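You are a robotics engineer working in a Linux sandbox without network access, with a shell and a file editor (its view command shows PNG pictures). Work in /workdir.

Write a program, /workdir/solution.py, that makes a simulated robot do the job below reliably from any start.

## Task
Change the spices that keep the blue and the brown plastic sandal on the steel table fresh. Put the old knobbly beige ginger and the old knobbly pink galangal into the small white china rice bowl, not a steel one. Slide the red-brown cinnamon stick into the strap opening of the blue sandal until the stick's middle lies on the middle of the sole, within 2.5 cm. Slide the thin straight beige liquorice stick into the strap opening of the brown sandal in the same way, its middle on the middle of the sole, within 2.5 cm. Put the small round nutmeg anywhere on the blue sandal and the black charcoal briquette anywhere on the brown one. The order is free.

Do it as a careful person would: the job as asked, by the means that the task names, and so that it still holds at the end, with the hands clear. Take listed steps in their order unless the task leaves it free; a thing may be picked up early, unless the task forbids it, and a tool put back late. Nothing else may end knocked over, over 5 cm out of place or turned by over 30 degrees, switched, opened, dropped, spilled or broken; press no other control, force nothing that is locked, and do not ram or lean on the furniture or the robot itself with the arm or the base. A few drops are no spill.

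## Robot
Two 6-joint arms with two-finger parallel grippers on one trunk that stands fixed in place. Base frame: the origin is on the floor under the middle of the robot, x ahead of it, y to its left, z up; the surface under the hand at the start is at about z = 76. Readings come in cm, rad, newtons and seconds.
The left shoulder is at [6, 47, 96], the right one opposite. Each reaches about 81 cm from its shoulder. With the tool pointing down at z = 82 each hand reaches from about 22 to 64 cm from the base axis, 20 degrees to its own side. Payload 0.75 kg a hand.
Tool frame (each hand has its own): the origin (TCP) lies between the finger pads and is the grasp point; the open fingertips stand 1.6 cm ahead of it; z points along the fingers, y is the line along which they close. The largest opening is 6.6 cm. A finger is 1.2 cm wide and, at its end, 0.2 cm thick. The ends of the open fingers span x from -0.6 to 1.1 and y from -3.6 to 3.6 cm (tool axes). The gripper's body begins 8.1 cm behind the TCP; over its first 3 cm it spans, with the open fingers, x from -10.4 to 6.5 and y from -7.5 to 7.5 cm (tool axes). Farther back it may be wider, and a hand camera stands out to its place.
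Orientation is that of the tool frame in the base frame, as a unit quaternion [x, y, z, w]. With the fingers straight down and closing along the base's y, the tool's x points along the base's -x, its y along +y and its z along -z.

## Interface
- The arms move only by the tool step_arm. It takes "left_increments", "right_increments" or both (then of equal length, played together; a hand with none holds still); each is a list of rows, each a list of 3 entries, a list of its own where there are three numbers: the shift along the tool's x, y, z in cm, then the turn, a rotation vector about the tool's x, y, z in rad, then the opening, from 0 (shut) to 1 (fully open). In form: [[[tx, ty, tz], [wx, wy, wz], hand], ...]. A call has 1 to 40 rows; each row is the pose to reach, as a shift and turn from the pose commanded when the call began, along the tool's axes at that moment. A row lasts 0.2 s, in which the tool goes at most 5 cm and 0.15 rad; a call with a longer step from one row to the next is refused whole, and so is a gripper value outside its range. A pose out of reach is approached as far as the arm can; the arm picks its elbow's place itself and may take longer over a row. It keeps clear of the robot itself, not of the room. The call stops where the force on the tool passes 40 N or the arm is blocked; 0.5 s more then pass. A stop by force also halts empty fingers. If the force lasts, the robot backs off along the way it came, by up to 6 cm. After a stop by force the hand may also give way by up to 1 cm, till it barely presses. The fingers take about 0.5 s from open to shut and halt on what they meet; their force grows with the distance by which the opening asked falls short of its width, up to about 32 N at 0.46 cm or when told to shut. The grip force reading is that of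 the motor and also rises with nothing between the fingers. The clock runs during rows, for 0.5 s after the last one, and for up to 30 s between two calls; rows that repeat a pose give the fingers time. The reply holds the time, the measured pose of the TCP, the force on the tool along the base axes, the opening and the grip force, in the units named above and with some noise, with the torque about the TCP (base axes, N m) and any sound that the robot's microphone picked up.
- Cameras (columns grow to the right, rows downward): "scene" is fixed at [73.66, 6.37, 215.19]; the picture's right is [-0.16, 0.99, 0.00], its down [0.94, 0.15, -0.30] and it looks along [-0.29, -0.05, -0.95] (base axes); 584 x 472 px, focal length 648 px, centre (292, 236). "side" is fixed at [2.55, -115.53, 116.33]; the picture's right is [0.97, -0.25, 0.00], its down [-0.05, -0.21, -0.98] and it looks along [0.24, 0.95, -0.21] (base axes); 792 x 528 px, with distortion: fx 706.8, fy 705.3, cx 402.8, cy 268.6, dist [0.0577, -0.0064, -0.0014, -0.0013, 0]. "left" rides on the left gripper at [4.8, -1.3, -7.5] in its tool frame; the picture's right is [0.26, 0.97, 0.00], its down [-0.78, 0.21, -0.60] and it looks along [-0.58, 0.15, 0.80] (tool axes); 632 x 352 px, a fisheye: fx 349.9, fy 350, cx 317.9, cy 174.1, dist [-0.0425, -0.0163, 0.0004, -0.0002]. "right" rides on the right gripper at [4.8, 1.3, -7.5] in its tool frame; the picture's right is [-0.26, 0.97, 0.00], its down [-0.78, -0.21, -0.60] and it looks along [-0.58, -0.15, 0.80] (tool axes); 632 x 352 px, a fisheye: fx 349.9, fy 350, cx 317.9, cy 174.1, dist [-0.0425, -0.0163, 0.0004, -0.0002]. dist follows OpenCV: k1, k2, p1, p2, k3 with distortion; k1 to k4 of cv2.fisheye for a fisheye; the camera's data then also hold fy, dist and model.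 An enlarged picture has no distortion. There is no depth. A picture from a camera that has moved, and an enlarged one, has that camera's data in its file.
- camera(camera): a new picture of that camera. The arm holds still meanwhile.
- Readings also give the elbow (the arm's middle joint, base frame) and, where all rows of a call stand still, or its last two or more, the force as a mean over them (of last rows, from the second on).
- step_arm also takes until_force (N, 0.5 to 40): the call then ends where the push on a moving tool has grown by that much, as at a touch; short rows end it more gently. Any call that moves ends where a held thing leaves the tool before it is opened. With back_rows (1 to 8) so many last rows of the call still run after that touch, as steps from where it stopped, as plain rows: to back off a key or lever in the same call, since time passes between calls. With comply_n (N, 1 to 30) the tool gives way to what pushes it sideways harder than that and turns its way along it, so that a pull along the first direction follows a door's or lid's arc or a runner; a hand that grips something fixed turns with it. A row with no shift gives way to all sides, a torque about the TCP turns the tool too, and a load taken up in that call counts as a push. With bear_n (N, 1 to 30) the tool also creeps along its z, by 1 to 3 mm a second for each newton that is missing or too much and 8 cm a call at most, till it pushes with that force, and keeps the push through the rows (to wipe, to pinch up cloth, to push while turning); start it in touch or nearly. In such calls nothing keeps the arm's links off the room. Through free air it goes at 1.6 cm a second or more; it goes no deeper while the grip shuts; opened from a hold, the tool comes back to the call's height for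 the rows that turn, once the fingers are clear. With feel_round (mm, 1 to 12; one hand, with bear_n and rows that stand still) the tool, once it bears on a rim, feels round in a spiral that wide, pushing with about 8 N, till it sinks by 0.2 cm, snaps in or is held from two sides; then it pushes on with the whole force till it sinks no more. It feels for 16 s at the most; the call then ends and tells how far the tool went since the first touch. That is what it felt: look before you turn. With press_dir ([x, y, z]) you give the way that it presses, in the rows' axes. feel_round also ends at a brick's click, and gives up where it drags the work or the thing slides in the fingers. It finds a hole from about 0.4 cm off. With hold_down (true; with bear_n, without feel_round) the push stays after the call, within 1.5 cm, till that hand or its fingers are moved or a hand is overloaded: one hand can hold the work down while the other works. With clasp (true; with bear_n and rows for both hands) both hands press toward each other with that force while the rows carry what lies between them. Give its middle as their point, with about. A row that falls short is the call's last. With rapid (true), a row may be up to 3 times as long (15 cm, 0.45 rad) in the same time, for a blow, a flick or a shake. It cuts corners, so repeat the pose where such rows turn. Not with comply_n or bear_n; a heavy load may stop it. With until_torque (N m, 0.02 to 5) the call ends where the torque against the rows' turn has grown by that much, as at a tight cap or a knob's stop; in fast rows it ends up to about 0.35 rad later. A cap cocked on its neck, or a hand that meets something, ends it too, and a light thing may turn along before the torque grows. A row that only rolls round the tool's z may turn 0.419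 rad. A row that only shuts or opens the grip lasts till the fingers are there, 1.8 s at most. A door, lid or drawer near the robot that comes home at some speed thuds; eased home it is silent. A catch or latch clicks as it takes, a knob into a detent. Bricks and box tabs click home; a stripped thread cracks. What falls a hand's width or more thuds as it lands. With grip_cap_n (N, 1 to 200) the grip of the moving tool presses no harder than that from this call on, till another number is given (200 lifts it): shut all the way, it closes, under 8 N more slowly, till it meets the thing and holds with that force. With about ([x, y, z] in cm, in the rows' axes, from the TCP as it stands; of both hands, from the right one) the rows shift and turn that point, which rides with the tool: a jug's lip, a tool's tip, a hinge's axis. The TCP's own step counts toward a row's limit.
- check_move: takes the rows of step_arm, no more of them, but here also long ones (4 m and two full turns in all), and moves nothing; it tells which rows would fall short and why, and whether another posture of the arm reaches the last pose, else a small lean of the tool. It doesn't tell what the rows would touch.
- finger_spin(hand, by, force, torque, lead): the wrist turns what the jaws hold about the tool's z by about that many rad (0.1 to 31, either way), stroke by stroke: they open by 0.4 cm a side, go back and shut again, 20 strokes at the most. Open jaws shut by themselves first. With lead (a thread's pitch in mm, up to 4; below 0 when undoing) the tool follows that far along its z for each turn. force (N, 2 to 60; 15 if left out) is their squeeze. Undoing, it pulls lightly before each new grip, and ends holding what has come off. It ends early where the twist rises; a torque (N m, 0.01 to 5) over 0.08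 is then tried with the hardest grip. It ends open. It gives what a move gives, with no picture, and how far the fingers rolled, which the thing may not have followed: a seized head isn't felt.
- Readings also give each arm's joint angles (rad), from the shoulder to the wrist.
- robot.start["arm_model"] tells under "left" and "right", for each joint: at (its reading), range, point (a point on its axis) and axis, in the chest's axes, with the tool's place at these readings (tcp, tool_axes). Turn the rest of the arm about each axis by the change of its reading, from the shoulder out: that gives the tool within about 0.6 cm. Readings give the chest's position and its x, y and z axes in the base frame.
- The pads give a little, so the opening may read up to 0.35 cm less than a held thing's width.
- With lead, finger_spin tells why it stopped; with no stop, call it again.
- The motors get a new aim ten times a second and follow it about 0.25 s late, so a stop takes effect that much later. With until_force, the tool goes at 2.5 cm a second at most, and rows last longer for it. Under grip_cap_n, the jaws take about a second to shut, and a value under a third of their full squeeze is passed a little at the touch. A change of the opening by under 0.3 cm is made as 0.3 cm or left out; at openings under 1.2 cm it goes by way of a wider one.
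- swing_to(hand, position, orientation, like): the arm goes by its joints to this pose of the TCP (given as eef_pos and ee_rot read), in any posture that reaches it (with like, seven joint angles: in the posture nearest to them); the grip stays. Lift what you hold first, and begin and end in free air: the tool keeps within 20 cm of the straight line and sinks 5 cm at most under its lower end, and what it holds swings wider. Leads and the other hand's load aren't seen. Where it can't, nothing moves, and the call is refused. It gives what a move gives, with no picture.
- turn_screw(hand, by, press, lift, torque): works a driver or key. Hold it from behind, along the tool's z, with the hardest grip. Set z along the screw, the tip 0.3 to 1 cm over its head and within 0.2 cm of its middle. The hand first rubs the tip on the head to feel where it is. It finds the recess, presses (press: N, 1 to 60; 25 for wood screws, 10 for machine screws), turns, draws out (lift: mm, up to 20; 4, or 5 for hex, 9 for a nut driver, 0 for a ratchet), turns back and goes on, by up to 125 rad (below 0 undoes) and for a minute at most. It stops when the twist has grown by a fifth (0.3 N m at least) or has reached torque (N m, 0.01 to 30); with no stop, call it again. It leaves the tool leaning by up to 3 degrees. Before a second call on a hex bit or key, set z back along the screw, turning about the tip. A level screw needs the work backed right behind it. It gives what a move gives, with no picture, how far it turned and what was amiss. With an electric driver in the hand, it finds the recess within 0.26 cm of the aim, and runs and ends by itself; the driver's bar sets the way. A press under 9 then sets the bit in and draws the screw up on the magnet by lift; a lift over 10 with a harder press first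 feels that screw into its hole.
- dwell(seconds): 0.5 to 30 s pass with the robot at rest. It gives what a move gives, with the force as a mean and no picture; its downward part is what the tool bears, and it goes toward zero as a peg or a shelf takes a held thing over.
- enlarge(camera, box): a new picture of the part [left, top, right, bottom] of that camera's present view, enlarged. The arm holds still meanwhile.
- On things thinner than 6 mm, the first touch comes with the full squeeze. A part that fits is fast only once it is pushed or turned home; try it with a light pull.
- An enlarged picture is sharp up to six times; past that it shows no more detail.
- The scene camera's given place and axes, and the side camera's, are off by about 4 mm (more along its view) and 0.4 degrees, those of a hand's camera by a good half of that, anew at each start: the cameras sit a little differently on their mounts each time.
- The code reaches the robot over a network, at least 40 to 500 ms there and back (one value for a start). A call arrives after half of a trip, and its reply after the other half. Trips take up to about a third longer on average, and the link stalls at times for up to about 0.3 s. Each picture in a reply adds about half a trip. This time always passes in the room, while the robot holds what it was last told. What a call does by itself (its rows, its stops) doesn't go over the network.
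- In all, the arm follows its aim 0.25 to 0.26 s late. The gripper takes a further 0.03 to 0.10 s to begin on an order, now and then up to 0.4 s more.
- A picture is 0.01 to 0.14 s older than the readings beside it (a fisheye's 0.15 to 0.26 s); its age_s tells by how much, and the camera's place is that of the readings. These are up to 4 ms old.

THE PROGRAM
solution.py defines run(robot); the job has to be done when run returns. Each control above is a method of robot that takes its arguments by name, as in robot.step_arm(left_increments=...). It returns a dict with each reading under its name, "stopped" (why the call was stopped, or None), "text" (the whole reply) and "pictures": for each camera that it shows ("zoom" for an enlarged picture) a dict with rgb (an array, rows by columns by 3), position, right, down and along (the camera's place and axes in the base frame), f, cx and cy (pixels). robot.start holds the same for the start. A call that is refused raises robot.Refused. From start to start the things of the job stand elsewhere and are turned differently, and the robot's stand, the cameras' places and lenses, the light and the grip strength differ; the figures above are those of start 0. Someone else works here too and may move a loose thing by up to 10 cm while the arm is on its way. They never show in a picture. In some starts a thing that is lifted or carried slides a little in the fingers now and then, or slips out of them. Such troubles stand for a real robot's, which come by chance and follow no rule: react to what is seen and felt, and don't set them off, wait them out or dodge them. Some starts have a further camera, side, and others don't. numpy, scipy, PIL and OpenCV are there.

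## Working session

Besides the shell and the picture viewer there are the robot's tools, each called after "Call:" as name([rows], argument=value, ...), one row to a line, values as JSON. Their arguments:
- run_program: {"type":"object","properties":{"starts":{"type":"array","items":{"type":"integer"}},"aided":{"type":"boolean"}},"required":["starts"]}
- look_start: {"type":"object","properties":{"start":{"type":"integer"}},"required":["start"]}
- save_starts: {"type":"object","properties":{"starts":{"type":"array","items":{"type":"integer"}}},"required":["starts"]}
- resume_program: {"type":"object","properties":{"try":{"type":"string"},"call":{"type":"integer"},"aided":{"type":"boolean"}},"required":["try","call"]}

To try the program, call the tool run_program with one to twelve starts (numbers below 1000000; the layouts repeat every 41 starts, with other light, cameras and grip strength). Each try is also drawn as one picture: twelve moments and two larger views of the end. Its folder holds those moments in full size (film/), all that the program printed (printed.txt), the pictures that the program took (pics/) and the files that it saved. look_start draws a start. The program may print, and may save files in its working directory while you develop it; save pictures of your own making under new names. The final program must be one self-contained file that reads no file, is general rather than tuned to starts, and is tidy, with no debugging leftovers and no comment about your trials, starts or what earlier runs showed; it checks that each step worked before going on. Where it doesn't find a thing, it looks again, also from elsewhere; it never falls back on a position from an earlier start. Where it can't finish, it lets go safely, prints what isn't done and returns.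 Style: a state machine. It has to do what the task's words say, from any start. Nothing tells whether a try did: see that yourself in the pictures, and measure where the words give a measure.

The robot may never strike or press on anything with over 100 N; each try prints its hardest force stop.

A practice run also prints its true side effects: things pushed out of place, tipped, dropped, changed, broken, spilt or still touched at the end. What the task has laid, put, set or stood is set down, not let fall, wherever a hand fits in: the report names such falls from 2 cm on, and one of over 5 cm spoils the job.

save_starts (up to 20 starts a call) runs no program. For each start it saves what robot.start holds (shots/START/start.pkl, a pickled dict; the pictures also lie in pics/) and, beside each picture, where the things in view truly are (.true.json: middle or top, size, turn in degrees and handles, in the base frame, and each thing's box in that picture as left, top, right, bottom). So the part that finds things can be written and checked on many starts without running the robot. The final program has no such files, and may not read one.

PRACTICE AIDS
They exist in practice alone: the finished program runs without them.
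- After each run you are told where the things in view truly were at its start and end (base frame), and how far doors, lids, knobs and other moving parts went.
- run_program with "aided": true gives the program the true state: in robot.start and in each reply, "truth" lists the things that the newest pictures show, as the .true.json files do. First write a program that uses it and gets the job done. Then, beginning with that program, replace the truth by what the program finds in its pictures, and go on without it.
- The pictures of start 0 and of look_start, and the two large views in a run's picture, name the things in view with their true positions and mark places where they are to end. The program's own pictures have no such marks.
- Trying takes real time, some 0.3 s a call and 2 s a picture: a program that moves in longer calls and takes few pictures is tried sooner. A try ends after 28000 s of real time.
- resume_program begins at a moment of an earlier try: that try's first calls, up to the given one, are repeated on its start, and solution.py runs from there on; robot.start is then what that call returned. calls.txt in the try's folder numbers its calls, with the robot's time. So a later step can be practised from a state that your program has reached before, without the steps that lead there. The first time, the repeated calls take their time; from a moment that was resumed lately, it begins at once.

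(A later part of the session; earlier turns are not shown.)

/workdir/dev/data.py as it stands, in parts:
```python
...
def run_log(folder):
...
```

```bash
cd /workdir && for f in dev/build.sh dev/truth_eyes.py dev/shim.py dev/data.py dev/geo.py dev/fake.py dev/m.py dev/tp.py dev/lg.py; do echo "#### $f"; cat $f; done; ls runs runs/008_start10 | head -60
```

```text
#### dev/build.sh
#!/bin/bash
# build.sh truth|dev|final
cd /workdir
case $1 in
 truth) cat src/p[1-4]*.py dev/truth_eyes.py src/p7*.py dev/shim.py > solution.py;;
 dev) cat src/p[1-7]*.py dev/shim.py > solution.py;;
 final) cat src/p[1-7]*.py > solution.py;;
esac
python3 -c "import ast;ast.parse(open('solution.py').read())" && wc -l solution.py
#### dev/truth_eyes.py


# ---- development only: eyes that use the practice truth and keep pictures ----
NAMES = {'ginger piece': 'ginger', 'galangal piece': 'galangal', 'cinnamon piece': 'cinnamon', 'liquorice piece': 'liquorice',
         'nutmeg': 'nutmeg', 'charcoal briquette': 'charcoal', 'green-flowered rice bowl': 'bowl'}


class Eyes:
    def __init__(self, robot, hands):
        self.robot, self.hands, self.T, self.raw = robot, hands, {}, {}
        self.take(robot.start)

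    def take(self, reply):
        sand = []
        for t in reply['truth']:
            x, y, _ = t['centre']
            if t['name'] in NAMES:
                n = NAMES[t['name']]
                self.T[n] = Thing(n, x, y, np.radians(t['yaw']), t['foot_top_z'][0], n == 'charcoal' and t['tilt'] > 45)
                self.raw[n] = t
            if t['name'] == 'plastic sandal':
                sand.append(t)
            if t['name'] == 'sugar cane press wheel':
                self.wheel = np.array([t['pivot'][0], t['pivot'][1] - 1.2])
        for t in sand:
            key = [(n, self.T[n if all(s in self.T for s in SANDALS) else r].xy) for n, r in (('blue sandal', 'ginger'), ('brown sandal', 'galangal')) if r in self.T]
            n = min(key, key=lambda k: norm(k[1] - t['centre'][:2]))[0]
            if len(key) == 1 and norm(key[0][1] - t['centre'][:2]) > 8:
                n = [s for s in SANDALS if s != n][0]
            self.T[n] = Thing(n, *t['centre'][:2], np.radians(t['yaw']))

    def find_machines(self):
        pass

    def survey(self, things):
        pic = self.robot.start['pictures']['scene']
        self.take(self.robot.camera(camera='scene'))
        for box in survey_boxes(pic, self.wheel):
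            self.take(self.robot.enlarge(camera='scene', box=box))
        return dict(self.T)

    def calibrate(self, hand, things):
        self.take(self.robot.camera(camera=hand.name))

    def look(self, hand, thing, things):
        self.take(self.robot.camera(camera=hand.name))
        return self.T[thing.name]


def survey_boxes(pic, wheel):
    P = np.array([(wheel[0] + a, wheel[1] + b, TABLE) for a in (-37, 18) for b in (-64, 19)]) - pic['position']
    uv = np.column_stack([P @ pic['right'], P @ pic['down']]) / (P @ pic['along'])[:, None] * pic['f'] + (pic['cx'], pic['cy'])
    size = np.array(pic['rgb'].shape[1::-1])
    low, high = np.clip(uv.min(0), 0, size), np.clip(uv.max(0), 0, size)
    half = np.max((high - low) / size) * size / 2 + 4
    low = np.clip((low + high) / 2 - half + 4, 0, np.maximum(size - 2 * half + 8, 0))
    return [[int(v) for v in (*a, *np.minimum(a + half, size))] for a in (low + (half - 8) * (i, j) for i in (0, 1) for j in (0, 1))]
#### dev/shim.py


# ---- development only: a record of all calls ----
import pickle as _pickle, time as _time, traceback as _traceback


class _Recorder:
    def __init__(self, robot):
        self.robot, self.start, self.Refused, self.log, self.count, self.job = robot, robot.start, robot.Refused, [], 0, None
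        self.keep('start', {}, robot.start)

    def keep(self, call, args, reply):
        d = {k: v for k, v in reply.items() if k not in ('pictures', 'text')}
        d['pictures'] = {c: {k: v for k, v in p.items() if k != 'rgb'} for c, p in reply.get('pictures', {}).items()}
        d.update(call=call, args=args, index=self.count, state=getattr(self, 'state', None))
        if self.job:
            j = self.job
            d.update(name=j.name, things={n: vars(t) for n, t in j.things.items()},
                     offsets={n: np.r_[h.offset, h.arm.shoulder - h.nominal.shoulder] for n, h in j.hands.items()},
                     before={n: (h.command, h.learnt.copy()) for n, h in j.hands.items()})
        self.log.append(d)
        self.count += 1
        return reply

    def __getattr__(self, name):
        if name not in ('step_arm', 'camera', 'enlarge', 'dwell', 'check_move', 'swing_to'):
        return lambda **a: self.keep(name, a, getattr(self.robot, name)(**a))


def run(robot):
    rec = _Recorder(robot)
    out = open('states.txt', 'w')
    for s in State:
        f = getattr(Job, s.name.lower(), None)
        if f and not hasattr(f, 'plain'):
            def wrapped(self, f=f, s=s):
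                rec.state, t0 = s.name, _time.process_time()
                nxt = None
                try:
                    nxt = f(self)
                    return nxt
                finally:
                    h = self.hand
                    clock = [d['clock'] for d in rec.log if 'clock' in d][-1]
                    line = '%d t%.0f cpu%.1f %s->%s %s' % (rec.count - 1, clock, _time.process_time() - t0, s.name, nxt and nxt.name, self.name)
                    if h:
                        line += ' %s %s w%.2f' % (h.name[0], h.arm.pose(h.q)[0].round(1), h.width)
                    if s.name == 'CHOOSE' and self.plan and nxt and nxt.name == 'APPROACH':
                        line += ' cost %.1f stop %s' % (self.plan.cost, self.plan.is_stop)
                    print(line, file=out, flush=True)
            wrapped.plain = f
            setattr(Job, s.name.lower(), wrapped)
    try:
        rec.job = Job(rec)
        rec.job.run()
    except Exception:
        _traceback.print_exc(file=out)
        print(_traceback.format_exc()[-1200:])
    finally:
        out.close()
        _pickle.dump(rec.log, open('log.pkl', 'wb'))
#### dev/data.py
"""Pictures of recorded runs with their truth."""
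import pickle,glob,os,cv2,numpy as np,json
def run_log(folder):
    L=pickle.load(open(folder+'/log.pkl','rb'))
    files=[f for f in sorted(glob.glob(folder+'/pics/*.png'),key=lambda f:int(os.path.basename(f).split('_')[0])) if not os.path.basename(f).startswith('000')]
    k=0
    for d in L:
        for c,p in d['pictures'].items():
            if d['call']=='start': p['file']=f'{folder}/pics/000_{c}.png'
            elif k<len(files): p['file']=files[k]; k+=1; assert p['file'].endswith(c+'.png'),(p['file'],c)
    return L
def rgb(p): return dict(p,rgb=np.ascontiguousarray(cv2.imread(p['file'])[:,:,::-1]))
#### dev/geo.py
import numpy as np, cv2, pickle, json
from scipy.spatial.transform import Rotation as Rot
from scipy.optimize import least_squares
def camR(p): return np.stack([p['right'],p['down'],p['along']],1).astype(float)
def projc(p,V):
    f=p['f']; fy=p.get('fy',f)
    if p.get('model')=='fisheye':
        r=np.hypot(V[:,0],V[:,1]); t=np.arctan2(r,V[:,2]); k=p['dist']
        td=t*(1+k[0]*t**2+k[1]*t**4+k[2]*t**6+k[3]*t**8); s=td/np.maximum(r,1e-9)
        x,y=V[:,0]*s,V[:,1]*s
    else:
        x,y=V[:,0]/V[:,2],V[:,1]/V[:,2]
        if 'dist' in p:
            k1,k2,p1,p2,k3=p['dist']; r2=x*x+y*y; g=1+k1*r2+k2*r2**2+k3*r2**3
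            x,y=x*g+2*p1*x*y+p2*(r2+2*x*x),y*g+p1*(r2+2*y*y)+2*p2*x*y
    return np.stack([p['cx']+f*x,p['cy']+fy*y],1)
def proj(p,P,C=None,R=None):
    C=np.array(p['position']) if C is None else C; R=camR(p) if R is None else R
    return projc(p,(np.atleast_2d(P)-C)@R)
def corners(t):
    s=np.array(t['size'])/2; c=np.array([[a,b,d] for a in(-1,1) for b in(-1,1) for d in(-1,1)])*s
    return Rot.from_euler('z',t['yaw'],degrees=True).apply(c)+t['centre']
def load(i): return pickle.load(open(f'/workdir/shots/{i}/start.pkl','rb'))
def truth(i,c): return json.load(open(f'/workdir/shots/{i}/pics/000_{c}.true.json'))['things']
J=[0,1,3,4,5,6]
def fk_model(m,q,chest=np.array([0,0,96.])):
    R=np.eye(3); t=np.zeros(3); frames=[]
    for k,j in enumerate(J):
        a=np.array(m['axis'][j]); a/=np.linalg.norm(a); p=np.array(m['point'][j])
        frames.append((R@p+t+chest,R@a))
        Rj=Rot.from_rotvec(a*(q[k]-m['at'][j])).as_matrix()
        t=t+R@(p-Rj@p); R=R@Rj
    return R@np.array(m['tcp'])+t+chest, R@np.array(m['tool_axes']).T, frames
def qof(r,h): return np.array(r[h+'_joint angles'])[J]
def Rz(a): return Rot.from_rotvec([0,0,a]).as_matrix()
def Ry(a): return Rot.from_rotvec([0,a,0]).as_matrix()
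def fk(h,q):
    s=-1 if h=='left' else 1
    p=np.array([6,-47*s,96.]); R=Rz(s*q[0])@Ry(q[1]); p1=p+R@[5.955,0,30]; R=R@Ry(q[2]); p2=p1+R@[0,0,30]
    R=R@Rz(s*q[3])@Ry(q[4])@Rz(s*q[5]); return p2+R@[0,0,19.98],R,p1,p2
def ik_near(h,p,R,q0):
    def f(q):
        a,B,_,_=fk(h,q); return np.r_[a-p,Rot.from_matrix(B@R.T).as_rotvec()*20]
    return least_squares(f,q0).x
#### dev/fake.py
"""A kinematic stand-in for the robot (no pictures), to catch plain coding errors."""
import sys,os,pickle,json
sys.path.insert(0,'/workdir/dev'); sys.path.insert(0,'/workdir')
import numpy as np, geo, solution as S
from scipy.spatial.transform import Rotation as R
class Fake:
    class Refused(Exception): pass
    def __init__(s,i):
        s.start=geo.load(i); L={}
        for c in('scene','side','left','right'):
            for t in geo.truth(i,c): L[(t['name'],tuple(t['centre']))]=t
        s.truth=s.start['truth']=list(L.values()); s.r={k:v for k,v in s.start.items() if k!='pictures'}
        s.arm={h:S.Arm(h,s.start) for h in('left','right')}; s.q={h:geo.qof(s.start,h) for h in s.arm}
        s.cmd={h:s.arm[h].pose(s.q[h]) for h in s.arm}; s.held={h:None for h in s.arm}; s.t=0
    def camera(s,camera): return {'truth':s.truth,'pictures':{}}
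    def enlarge(s,camera,box): return {'truth':s.truth,'pictures':{}}
    def swing_to(s,hand,position,orientation,like):
        s.cmd[hand]=(np.array(position),R.from_quat(orientation).as_matrix()); return dict(s.r)
    def step_arm(s,grip_cap_n=None,**k):
        (key,rows),=k.items(); h=key.split('_')[0]; p0,R0=s.cmd[h]; pp,Rp=p0,R0; assert 1<=len(rows)<=40
        for d,w,g in rows:
            p,Q=p0+R0@d,R0@R.from_rotvec(w).as_matrix()
            if np.linalg.norm(p-pp)>5 or R.from_matrix(Rp.T@Q).magnitude()>0.15: raise s.Refused('long')
            pp,Rp=p,Q; qc=s.arm[h].solve(p,Q)[0]; lo,hi=np.radians([[-.1,-2.5,-.9,-.2,-.3,-.2],[.1,-.3,.1,.2,.1,.2]])
            s.q[h]=qc-np.clip(qc-s.q[h],lo,hi); s.t+=.2
        s.cmd[h]=(p,Q); p,Q=s.arm[h].pose(s.q[h]); s.t+=.6
        if g==0 and not s.held[h]:
            t=min((t for t in s.truth if t['name'] in S.NAMES),key=lambda t:np.linalg.norm(t['centre']-p)); s.held[h]=(t,Q.T@(t['centre']-p),Q.T@S.turn(2,np.radians(t['yaw'])))
        if s.held[h]:
            t,o,M=s.held[h]; t['centre']=list(p+Q@o); t['yaw']=np.degrees(np.arctan2((Q@M)[1,0],(Q@M)[0,0])); t['foot_top_z']=[t['centre'][2]-t['size'][2]/2,0]
        if g>0: s.held[h]=None
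        s.r[h+'_gripper_width']=S.SHAPES[S.NAMES[s.held[h][0]['name']]].width if s.held[h] else g*6.6
        s.r[h+'_joint angles']=np.insert(s.q[h],2,0); s.r['clock']=s.t
        return dict(s.r)
os.makedirs('/tmp/fk',exist_ok=True); os.chdir('/tmp/fk'); S.run(Fake(int(sys.argv[1])))
#### dev/m.py
import sys, cv2, numpy as np
# usage: m.py out cols scale files...
out,cols,sc=sys.argv[1],int(sys.argv[2]),float(sys.argv[3])
ims=[]
for f in sys.argv[4:]:
    i=cv2.imread(f)
    if sc!=1: i=cv2.resize(i,None,fx=sc,fy=sc,interpolation=cv2.INTER_AREA if sc<1 else cv2.INTER_CUBIC)
    cv2.putText(i,f.split('/')[-1][:-4],(4,14),0,0.45,(0,255,255),1); ims.append(i)
h=max(i.shape[0] for i in ims); w=max(i.shape[1] for i in ims); rows=(len(ims)+cols-1)//cols
M=np.zeros((rows*h,cols*w,3),np.uint8)
for k,i in enumerate(ims): M[k//cols*h:k//cols*h+i.shape[0],k%cols*w:k%cols*w+i.shape[1]]=i
cv2.imwrite(out,M)
#### dev/tp.py
import sys,time,pickle,json
exec(open('/workdir/src/p1_core.py').read()+open('/workdir/src/p2_space.py').read()+open('/workdir/src/p3_plan.py').read())
sys.path.insert(0,'/workdir/dev')
from geo import load, truth
np.set_printoptions(precision=2,suppress=True,linewidth=200)
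NAMES={'ginger piece':'ginger','galangal piece':'galangal','cinnamon piece':'cinnamon','liquorice piece':'liquorice','nutmeg':'nutmeg','charcoal briquette':'charcoal','green-flowered rice bowl':'bowl'}
def true_things(i):
    L={}
    for c in('scene','side','left','right'):
        for t in truth(i,c): L[(t['name'],tuple(t['centre']))]=t
    T={};sand=[]
    for t in L.values():
        x,y,_=t['centre']
        if t['name'] in NAMES: T[NAMES[t['name']]]=Thing(NAMES[t['name']],x,y,np.radians(t['yaw']),t['foot_top_z'][0])
        if t['name']=='plastic sandal': sand.append(t)
        if t['name']=='sugar cane press wheel': hub=np.array([t['pivot'][0],t['pivot'][1]-1.2])
    for n,r in(('blue sandal','ginger'),('brown sandal','galangal')):
        t=min(sand,key=lambda t:norm(T[r].xy-t['centre'][:2])); T[n]=Thing(n,*t['centre'][:2],np.radians(t['yaw']))
    return T,hub
def park(arm):
    rot=turn(2,-arm.sign*np.radians(60))@FINGERS_DOWN
    return arm.solve(np.array([24,-arm.sign*43,103.]),rot)[0]
if __name__=='__main__':
  for i in map(int,sys.argv[1:]):
    s=load(i); arms=[Arm(h,s) for h in('left','right')]; T,hub=true_things(i)
    t0=time.time(); fixed=Space(); fixed.add_machine(PRESS,hub); fixed.add_machine(SHAVER,hub+(-3,-59.3)); fixed.add_machine({'boxes':[PLATFORM]},(0,0))
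    base={}
    for a,b in(arms,arms[::-1]):
        sp=Space(fixed.grid); sp.add_arm(b,park(b)); base[a.name]=sp
    out=[]
    for n in GOAL:
        for k in range(3):
            spaces={}
            for a in arms:
                sp=Space(base[a.name].grid)
                for m,t in T.items():
                    if m!=n and not(m in ROOTS and in_bowl(t,T['bowl'])): sp.add_thing(t)
                spaces[a.name]=sp
            P=Planner(arms,spaces,T,hub[0]-35.5).plan(T[n],k==0)
            if P is None: out.append(n[:3]+':NONE'); break
            g=P.grasp; a=P.arm; sp=spaces[a.name]; r0=g.route(T[n]); r1=P.place.route(T[n],g)
            q0=a.solve(*r0)[0]; q1=a.solve(*r1)[0]
            w=Wayfinder(sp,a,g.opening).find(park(a),q0[-1]); w2=Wayfinder(sp,a,T[n].shape.width,g.load(T[n])).find(q0[-1],q1[-1])
            room=min(sp.clearance(a,q0,g.opening,None,T[n].floor).min(),sp.clearance(a,q1,release_opening(T[n]),None,P.place.floor).min())
            Q=P.place.rot; c=P.place.pos
            out.append('%s:%s%.1f/t%d/%.1f%s'%(n[:3],a.name[0],P.cost,np.degrees(np.arccos(-r0[1][0,2,2])),room,('' if w is not None else ' NOWAY1')+('' if w2 is not None else ' NOWAY2')))
            T[n]=replace(T[n],x=c[0],y=c[1],yaw=np.arctan2(Q[1,0],Q[0,0]),floor=P.place.floor)
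            if not P.is_stop: break
    print(i,' '.join(out),'%.0fs'%(time.time()-t0),flush=True)
#### dev/lg.py
import sys,pickle,numpy as np
np.set_printoptions(precision=2,suppress=True,linewidth=200)
L=pickle.load(open(sys.argv[1]+'/log.pkl','rb'))
for d in L[int(sys.argv[2]):int(sys.argv[3])+1]:
    if d['call']=='step_arm':
        k=[k for k in d['args'] if k.endswith('increments')][0]; h=k.split('_')[0]; rows=d['args'][k]
        print(d['index'],d['state'],h[0],len(rows),'last',np.round(rows[-1][0],1),'pos',np.array(d[h+'_eef_pos']),'F',np.round(d[h+'_ft_force'],0),'w',d[h+'_gripper_width'],d[h+'_gripper_force'],'q',np.round(d[h+'_joint angles'],2)[[0,1,3,4,5,6]],(d['stopped'] or '')[:60])
    else: print(d['index'],d['state'],d['call'],d['args'])
runs:
003_start0
004_start0
004_start11
004_start22
005_start0
005_start1
005_start2
005_start3
006_start10
006_start13
006_start20
006_start3
006_start4
006_start5
006_start7
006_start8
007_start20
008_start10
008_start20
008_start22
009_start20

runs/008_start10:
calls.txt
film
film.png
log.pkl
pics
printed.txt
solution.py
states.txt
```

```bash
cd /workdir && ls runs/006_start4/pics/*.png | head -30 | xargs -n1 basename | tr '\n' ' '; python3 dev/m.py view/a.png 2 1 runs/006_start4/pics/00[2-5]_zoom.png; cat runs/006_start4/states.txt | head -30
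```

```text
000_left.png 000_right.png 000_scene.png 000_side.png 006_scene.png 007_zoom.png 008_zoom.png 009_zoom.png 010_zoom.png 012_left.png 015_left.png 019_right.png 022_right.png 032_left.png 042_left.png 048_left.png 054_scene.png 055_zoom.png 056_zoom.png 057_zoom.png 058_zoom.png 062_right.png 082_right.png 086_scene.png 087_zoom.png 088_zoom.png 089_zoom.png 090_zoom.png 095_left.png 105_left.png 4 t9 cpu0.1 START->SURVEY None r [ 23.7 -43.  103.2] w6.60
9 t9 cpu0.1 SURVEY->CALIBRATE None r [ 23.7 -43.  103.2] w6.60
19 t33 cpu0.3 CALIBRATE->CHOOSE None r [ 23.6 -43.  103.2] w6.60
19 t33 cpu0.1 CHOOSE->APPROACH galangal l [ 23.9  43.1 103.5] w6.60 cost 2.9 stop False
24 t47 cpu0.1 APPROACH->AIM galangal l [51.9  9.  84.5] w5.40
25 t47 cpu0.0 AIM->GRASP galangal l [51.9  9.  84.5] w5.40
30 t57 cpu0.0 GRASP->CARRY galangal l [52.   9.  84.7] w2.35
31 t63 cpu0.1 CARRY->CHECK_GOAL galangal l [36.9 36.4 87.5] w2.30
32 t63 cpu0.0 CHECK_GOAL->PLACE galangal l [36.9 36.4 87.5] w2.30
37 t71 cpu0.0 PLACE->WITHDRAW galangal l [37.1 36.4 87.9] w4.50
40 t84 cpu0.1 WITHDRAW->SURVEY galangal l [ 24.1  43.  103. ] w4.50
45 t84 cpu0.1 SURVEY->CHOOSE galangal l [ 24.1  43.  103. ] w4.50
45 t84 cpu2.1 CHOOSE->APPROACH ginger r [ 23.6 -43.  103.2] w6.60 cost 6.3 stop True
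47 t94 cpu0.1 APPROACH->AIM ginger r [ 57.1 -10.9  85.4] w5.80
48 t94 cpu0.0 AIM->GRASP ginger r [ 57.1 -10.9  85.4] w5.80
53 t114 cpu0.0 GRASP->CARRY ginger r [ 56.9 -10.9  83.8] w2.26
56 t129 cpu0.1 CARRY->CHECK_GOAL ginger r [33.3 -1.5 84.8] w2.26
56 t129 cpu0.0 CHECK_GOAL->PLACE ginger r [33.3 -1.5 84.8] w2.26
62 t139 cpu0.0 PLACE->WITHDRAW ginger r [33.5 -1.4 84.9] w4.36
64 t146 cpu0.0 WITHDRAW->SURVEY ginger r [ 23.8 -43.  103.5] w4.36
69 t146 cpu0.1 SURVEY->CHOOSE ginger r [ 23.8 -43.  103.5] w4.36
69 t146 cpu0.1 CHOOSE->APPROACH ginger l [ 24.1  43.  103. ] w4.50 cost 1.9 stop False
72 t155 cpu0.1 APPROACH->AIM ginger l [33.3  1.8 83.4] w5.80
73 t155 cpu0.0 AIM->GRASP ginger l [33.3  1.8 83.4] w5.80
78 t166 cpu0.0 GRASP->CARRY ginger l [33.1  1.9 83.3] w2.85
80 t178 cpu0.1 CARRY->CHECK_GOAL ginger l [36.6 34.6 88.2] w2.85
81 t178 cpu0.0 CHECK_GOAL->PLACE ginger l [36.6 34.6 88.2] w2.85
86 t187 cpu0.0 PLACE->WITHDRAW ginger l [36.6 34.7 88.6] w4.45
89 t199 cpu0.1 WITHDRAW->SURVEY ginger l [ 23.8  43.1 103.3] w4.45
94 t199 cpu0.0 SURVEY->CHOOSE ginger l [ 23.8  43.1 103.3] w4.45[ WARN:0@0.009] global loadsave.cpp:275 findDecoder imread_('runs/006_start4/pics/00[2-5]_zoom.png'): can't open/read file: check file path/integrity
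Traceback (most recent call last):
  File "/workdir/dev/m.py", line 9, in <module>
    h=max(i.shape[0] for i in ims); w=max(i.shape[1] for i in ims); rows=(len(ims)+cols-1)//cols
  File "/workdir/dev/m.py", line 9, in <genexpr>
    h=max(i.shape[0] for i in ims); w=max(i.shape[1] for i in ims); rows=(len(ims)+cols-1)//cols
          ^^^^^^^
AttributeError: 'NoneType' object has no attribute 'shape'
```

View /workdir/view/a.png

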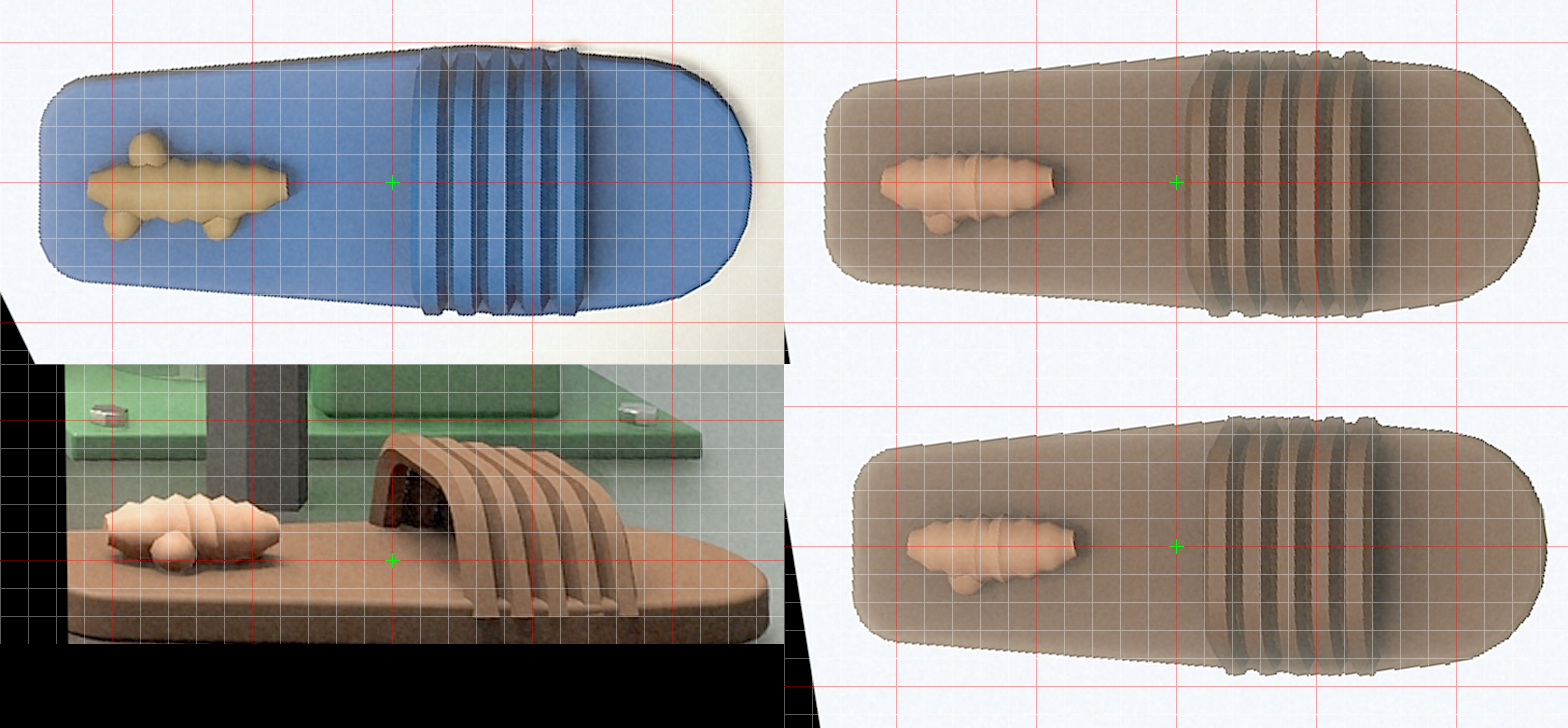

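```bash
cd /workdir && python3 dev/m.py view/a.png 3 1 runs/006_start4/pics/00[6-9]_*.png runs/006_start4/pics/010_zoom.png runs/006_start4/pics/000_scene.png; python3 dev/m.py view/b.png 3 0.9 $(ls runs/006_start4/pics/*_{left,right}.png | sort | head -24 | tail -21)
```

```text
(no output)
```

View /workdir/view/a.png

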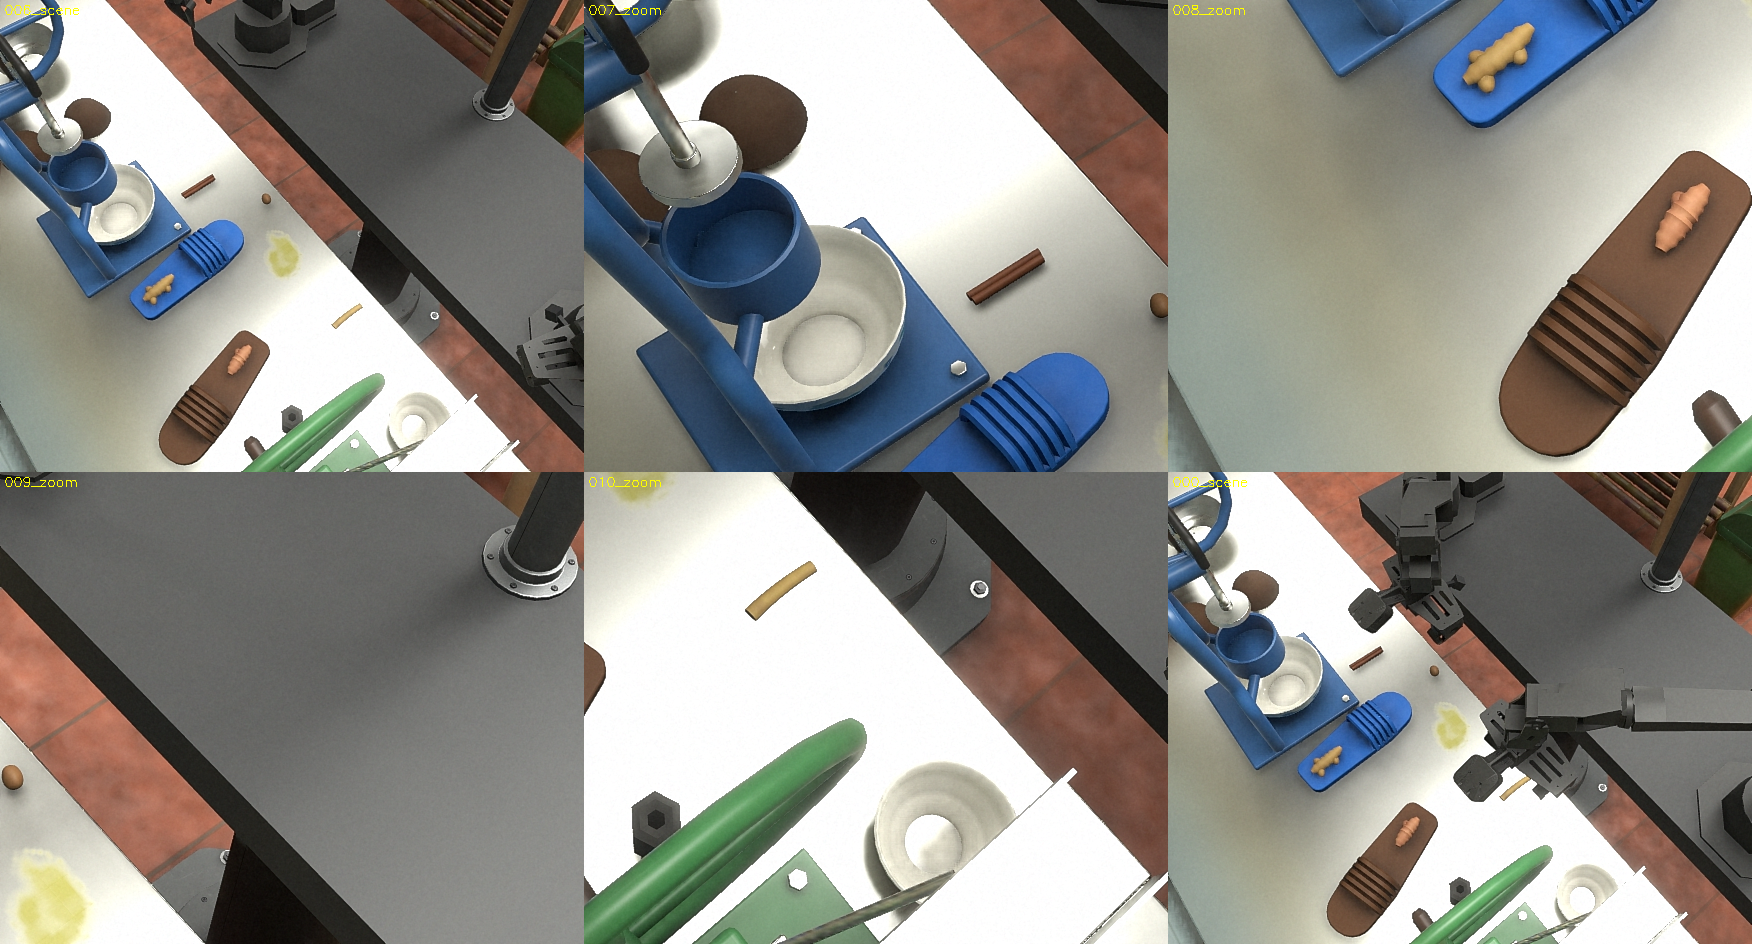

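View /workdir/view/b.png

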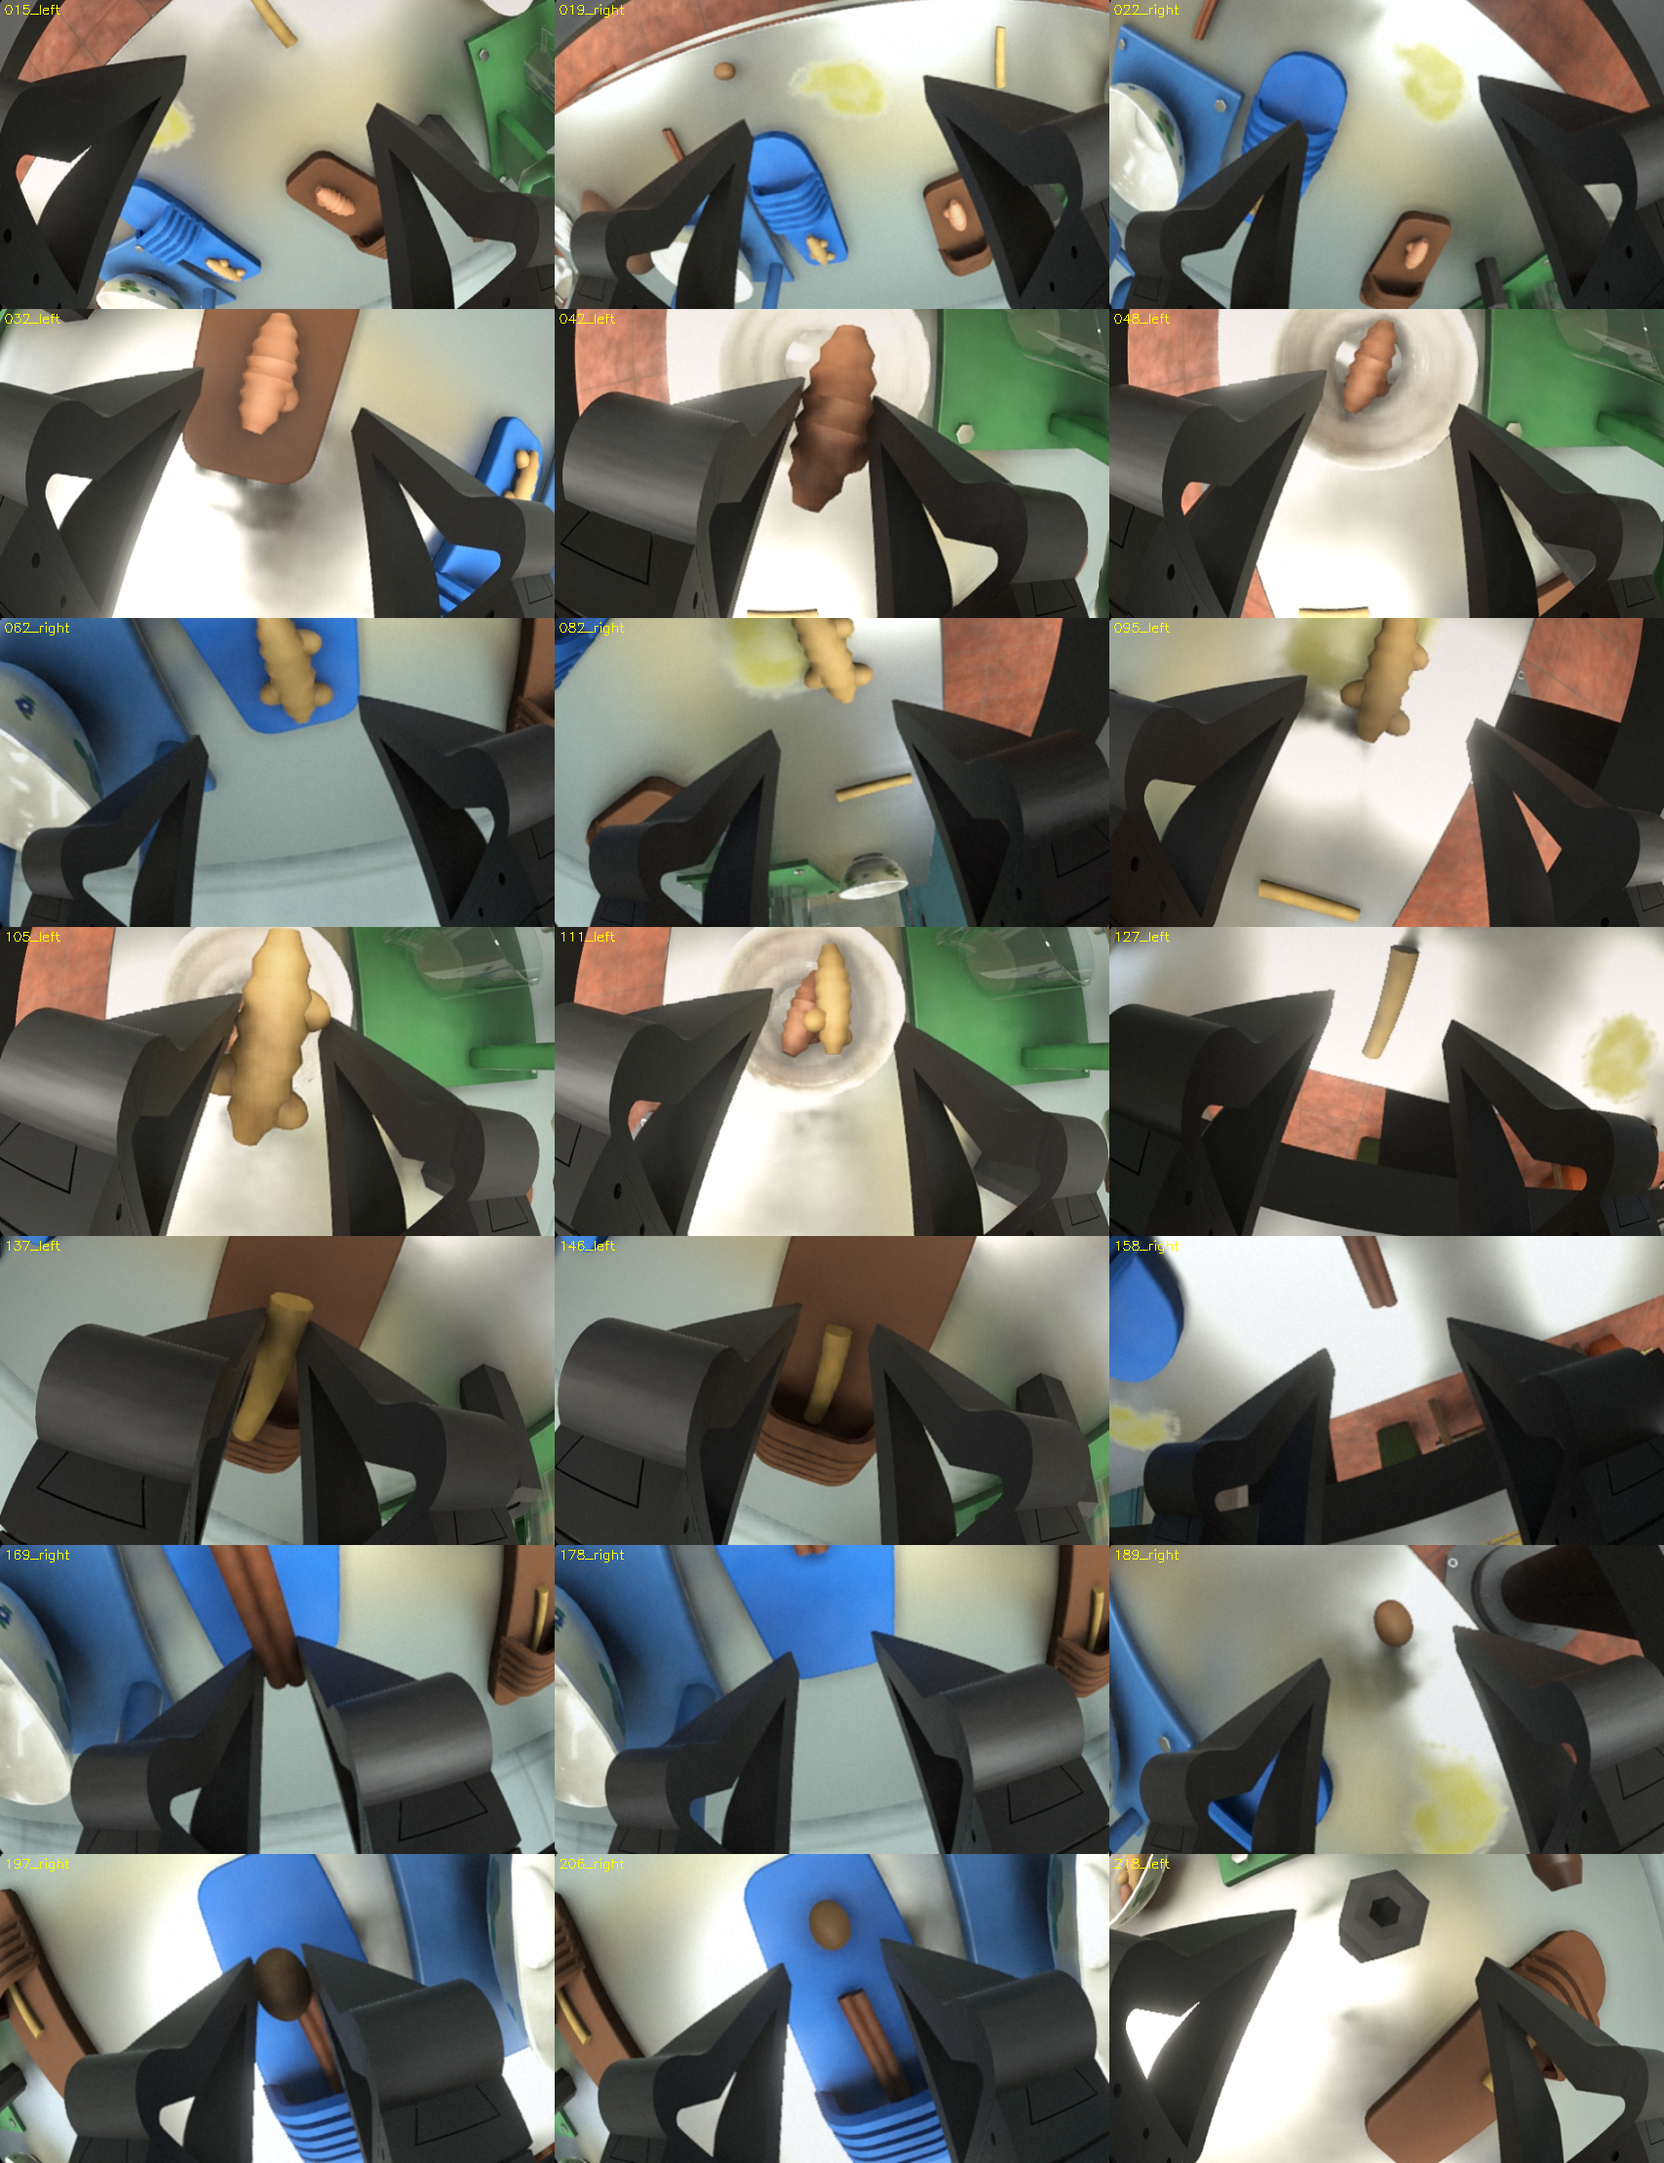

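```bash
cd /workdir && python3 - <<'E'
import sys; sys.path.insert(0,'dev')
from data import *
L=run_log('runs/006_start4')
for d in L[6:8]+L[25:26]:
    print(d['call'],d['args'],{k:(v) for k,v in list(d['pictures'].values())[0].items()})
    for t in d['truth'][:3]: print('  ',t)
print([t['name'] for t in L[5]['truth']])
E
cat shots/0/pics/000_scene.true.json | head -c 900
```

```text
enlarge {'camera': 'scene', 'box': [14, 65, 269, 272]} {'position': array([ 62.54,  34.99, 176.83]), 'right': array([-0.7915,  0.6111,  0.    ]), 'down': array([ 0.5457,  0.7068, -0.4501]), 'along': array([-0.2751, -0.3563, -0.893 ]), 'f': 1258.1, 'cx': 635.2, 'cy': 389.9, 'age_s': 0.079, 'file': 'runs/006_start4/pics/007_zoom.png'}
   {'name': 'ginger piece', 'centre': [58.6, -10.6, 78.8], 'size': [7.1, 3.9, 2.1], 'yaw': 7.0, 'tilt': 0, 'foot_top_z': [77.8, 79.9]}
   {'name': 'green-flowered rice bowl', 'centre': [37.3, 38.0, 78.8], 'size': [10.8, 10.3, 5.6], 'yaw': 105.0, 'tilt': 0, 'foot_top_z': [76.0, 81.6]}
   {'name': 'galangal piece', 'centre': [54.6, 9.8, 78.9], 'size': [6.1, 3.0, 2.3], 'yaw': -163.0, 'tilt': 0, 'foot_top_z': [77.8, 80.1]}
enlarge {'camera': 'scene', 'box': [14, 264, 269, 472]} {'position': array([ 62.54,  34.99, 176.83]), 'right': array([-0.7915,  0.6111,  0.    ]), 'down': array([ 0.5457,  0.7068, -0.4501]), 'along': array([-0.2751, -0.3563, -0.893 ]), 'f': 1252.1, 'cx': 633.5, 'cy': -63.5, 'age_s': 0.078, 'file': 'runs/006_start4/pics/008_zoom.png'}
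   {'name': 'ginger piece', 'centre': [58.6, -10.6, 78.8], 'size': [7.1, 3.9, 2.1], 'yaw': 7.0, 'tilt': 0, 'foot_top_z': [77.8, 79.9]}
   {'name': 'green-flowered rice bowl', 'centre': [37.3, 38.0, 78.8], 'size': [10.8, 10.3, 5.6], 'yaw': 105.0, 'tilt': 0, 'foot_top_z': [76.0, 81.6]}
   {'name': 'galangal piece', 'centre': [54.6, 9.8, 78.9], 'size': [6.1, 3.0, 2.3], 'yaw': -163.0, 'tilt': 0, 'foot_top_z': [77.8, 80.1]}
camera {'camera': 'left'} {'position': array([51.98, 10.28, 93.35]), 'right': array([ 0.4937, -0.8613,  0.1194]), 'down': array([-0.8675, -0.4781,  0.1377]), 'along': array([-0.0616, -0.1715, -0.9832]), 'f': 349.9, 'cx': 317.9, 'cy': 174.1, 'fy': 350.0, 'dist': array([-0.0425, -0.0163,  0.0004, -0.0002]), 'model': 'fisheye', 'age_s': 0.217, 'file': 'runs/006_start4/pics/032_left.png'}
   {'name': 'ginger piece', 'centre': [58.6, -10.6, 78.8], 'size': [7.1, 3.9, 2.1], 'yaw': 7.0, 'tilt': 0, 'foot_top_z': [77.8, 79.9]}
   {'name': 'green-flowered rice bowl', 'centre': [37.3, 38.0, 78.8], 'size': [10.8, 10.3, 5.6], 'yaw': 105.0, 'tilt': 0, 'foot_top_z': [76.0, 81.6]}
   {'name': 'galangal piece', 'centre': [54.6, 9.8, 78.9], 'size': [6.1, 3.0, 2.3], 'yaw': -163.0, 'tilt': 0, 'foot_top_z': [77.8, 80.1]}
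['ginger piece', 'green-flowered rice bowl', 'galangal piece', 'cinnamon piece', 'plastic sandal', 'liquorice piece', 'plastic sandal', 'nutmeg', 'charcoal briquette', 'glass mug', 'ice shaver wheel', 'sugar cane press upper roller', 'ice shaver spiked plate', 'sugar cane press lower roller', 'coconut half', 'sugar cane press wheel']
{"time_s": 0.0, "things": [{"name": "ginger piece", "centre": [52.1, -12.2, 78.8], "size": [7.1, 3.9, 2.1], "yaw": 163.0, "tilt": 0, "foot_top_z": [77.8, 79.9], "box": [210, 296, 233, 328]}, {"name": "green-flowered rice bowl", "centre": [34.5, 23.1, 78.8], "size": [10.8, 10.3, 5.6], "yaw": 46.0, "tilt": 0, "foot_top_z": [76.0, 81.6], "box": [373, 231, 424, 278]}, {"name": "galangal piece", "centre": [44.0, 3.7, 78.9], "size": [6.1, 3.0, 2.3], "yaw": -180.0, "tilt": 0, "foot_top_z": [77.8, 80.1], "box": [295, 272, 309, 301]}, {"name": "cinnamon piece", "centre": [34.4, -23.7, 76.5], "size": [8.0, 1.5, 1.0], "yaw": -180.0, "tilt": 0, "foot_top_z": [76.0, 77.0], "box": [180, 211, 193, 246]}, {"name": "plastic sandal", "centre": [59.0, -14.4, 79.0], "size": [25.5, 10.2, 6.0], "yaw": -17.0, "tilt": 0, "foot_top_z": [76.0, 82.0], "box": [165, 286, 246, 403]}, {"name": "liquorice piece", "cent
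```

```bash
cd /workdir && python3 dev/m.py view/a.png 4 0.8 $(for i in 0 1 2 3 5 6 7 8 9 10 11 12 13 14 15 16; do echo shots/$i/pics/000_scene.png; done); python3 dev/m.py view/b.png 4 0.8 $(for i in 17 18 19 20 21 22 23 24 25 26 27 28 29 30; do echo shots/$i/pics/000_scene.png; done)
```

```text
(no output)
```

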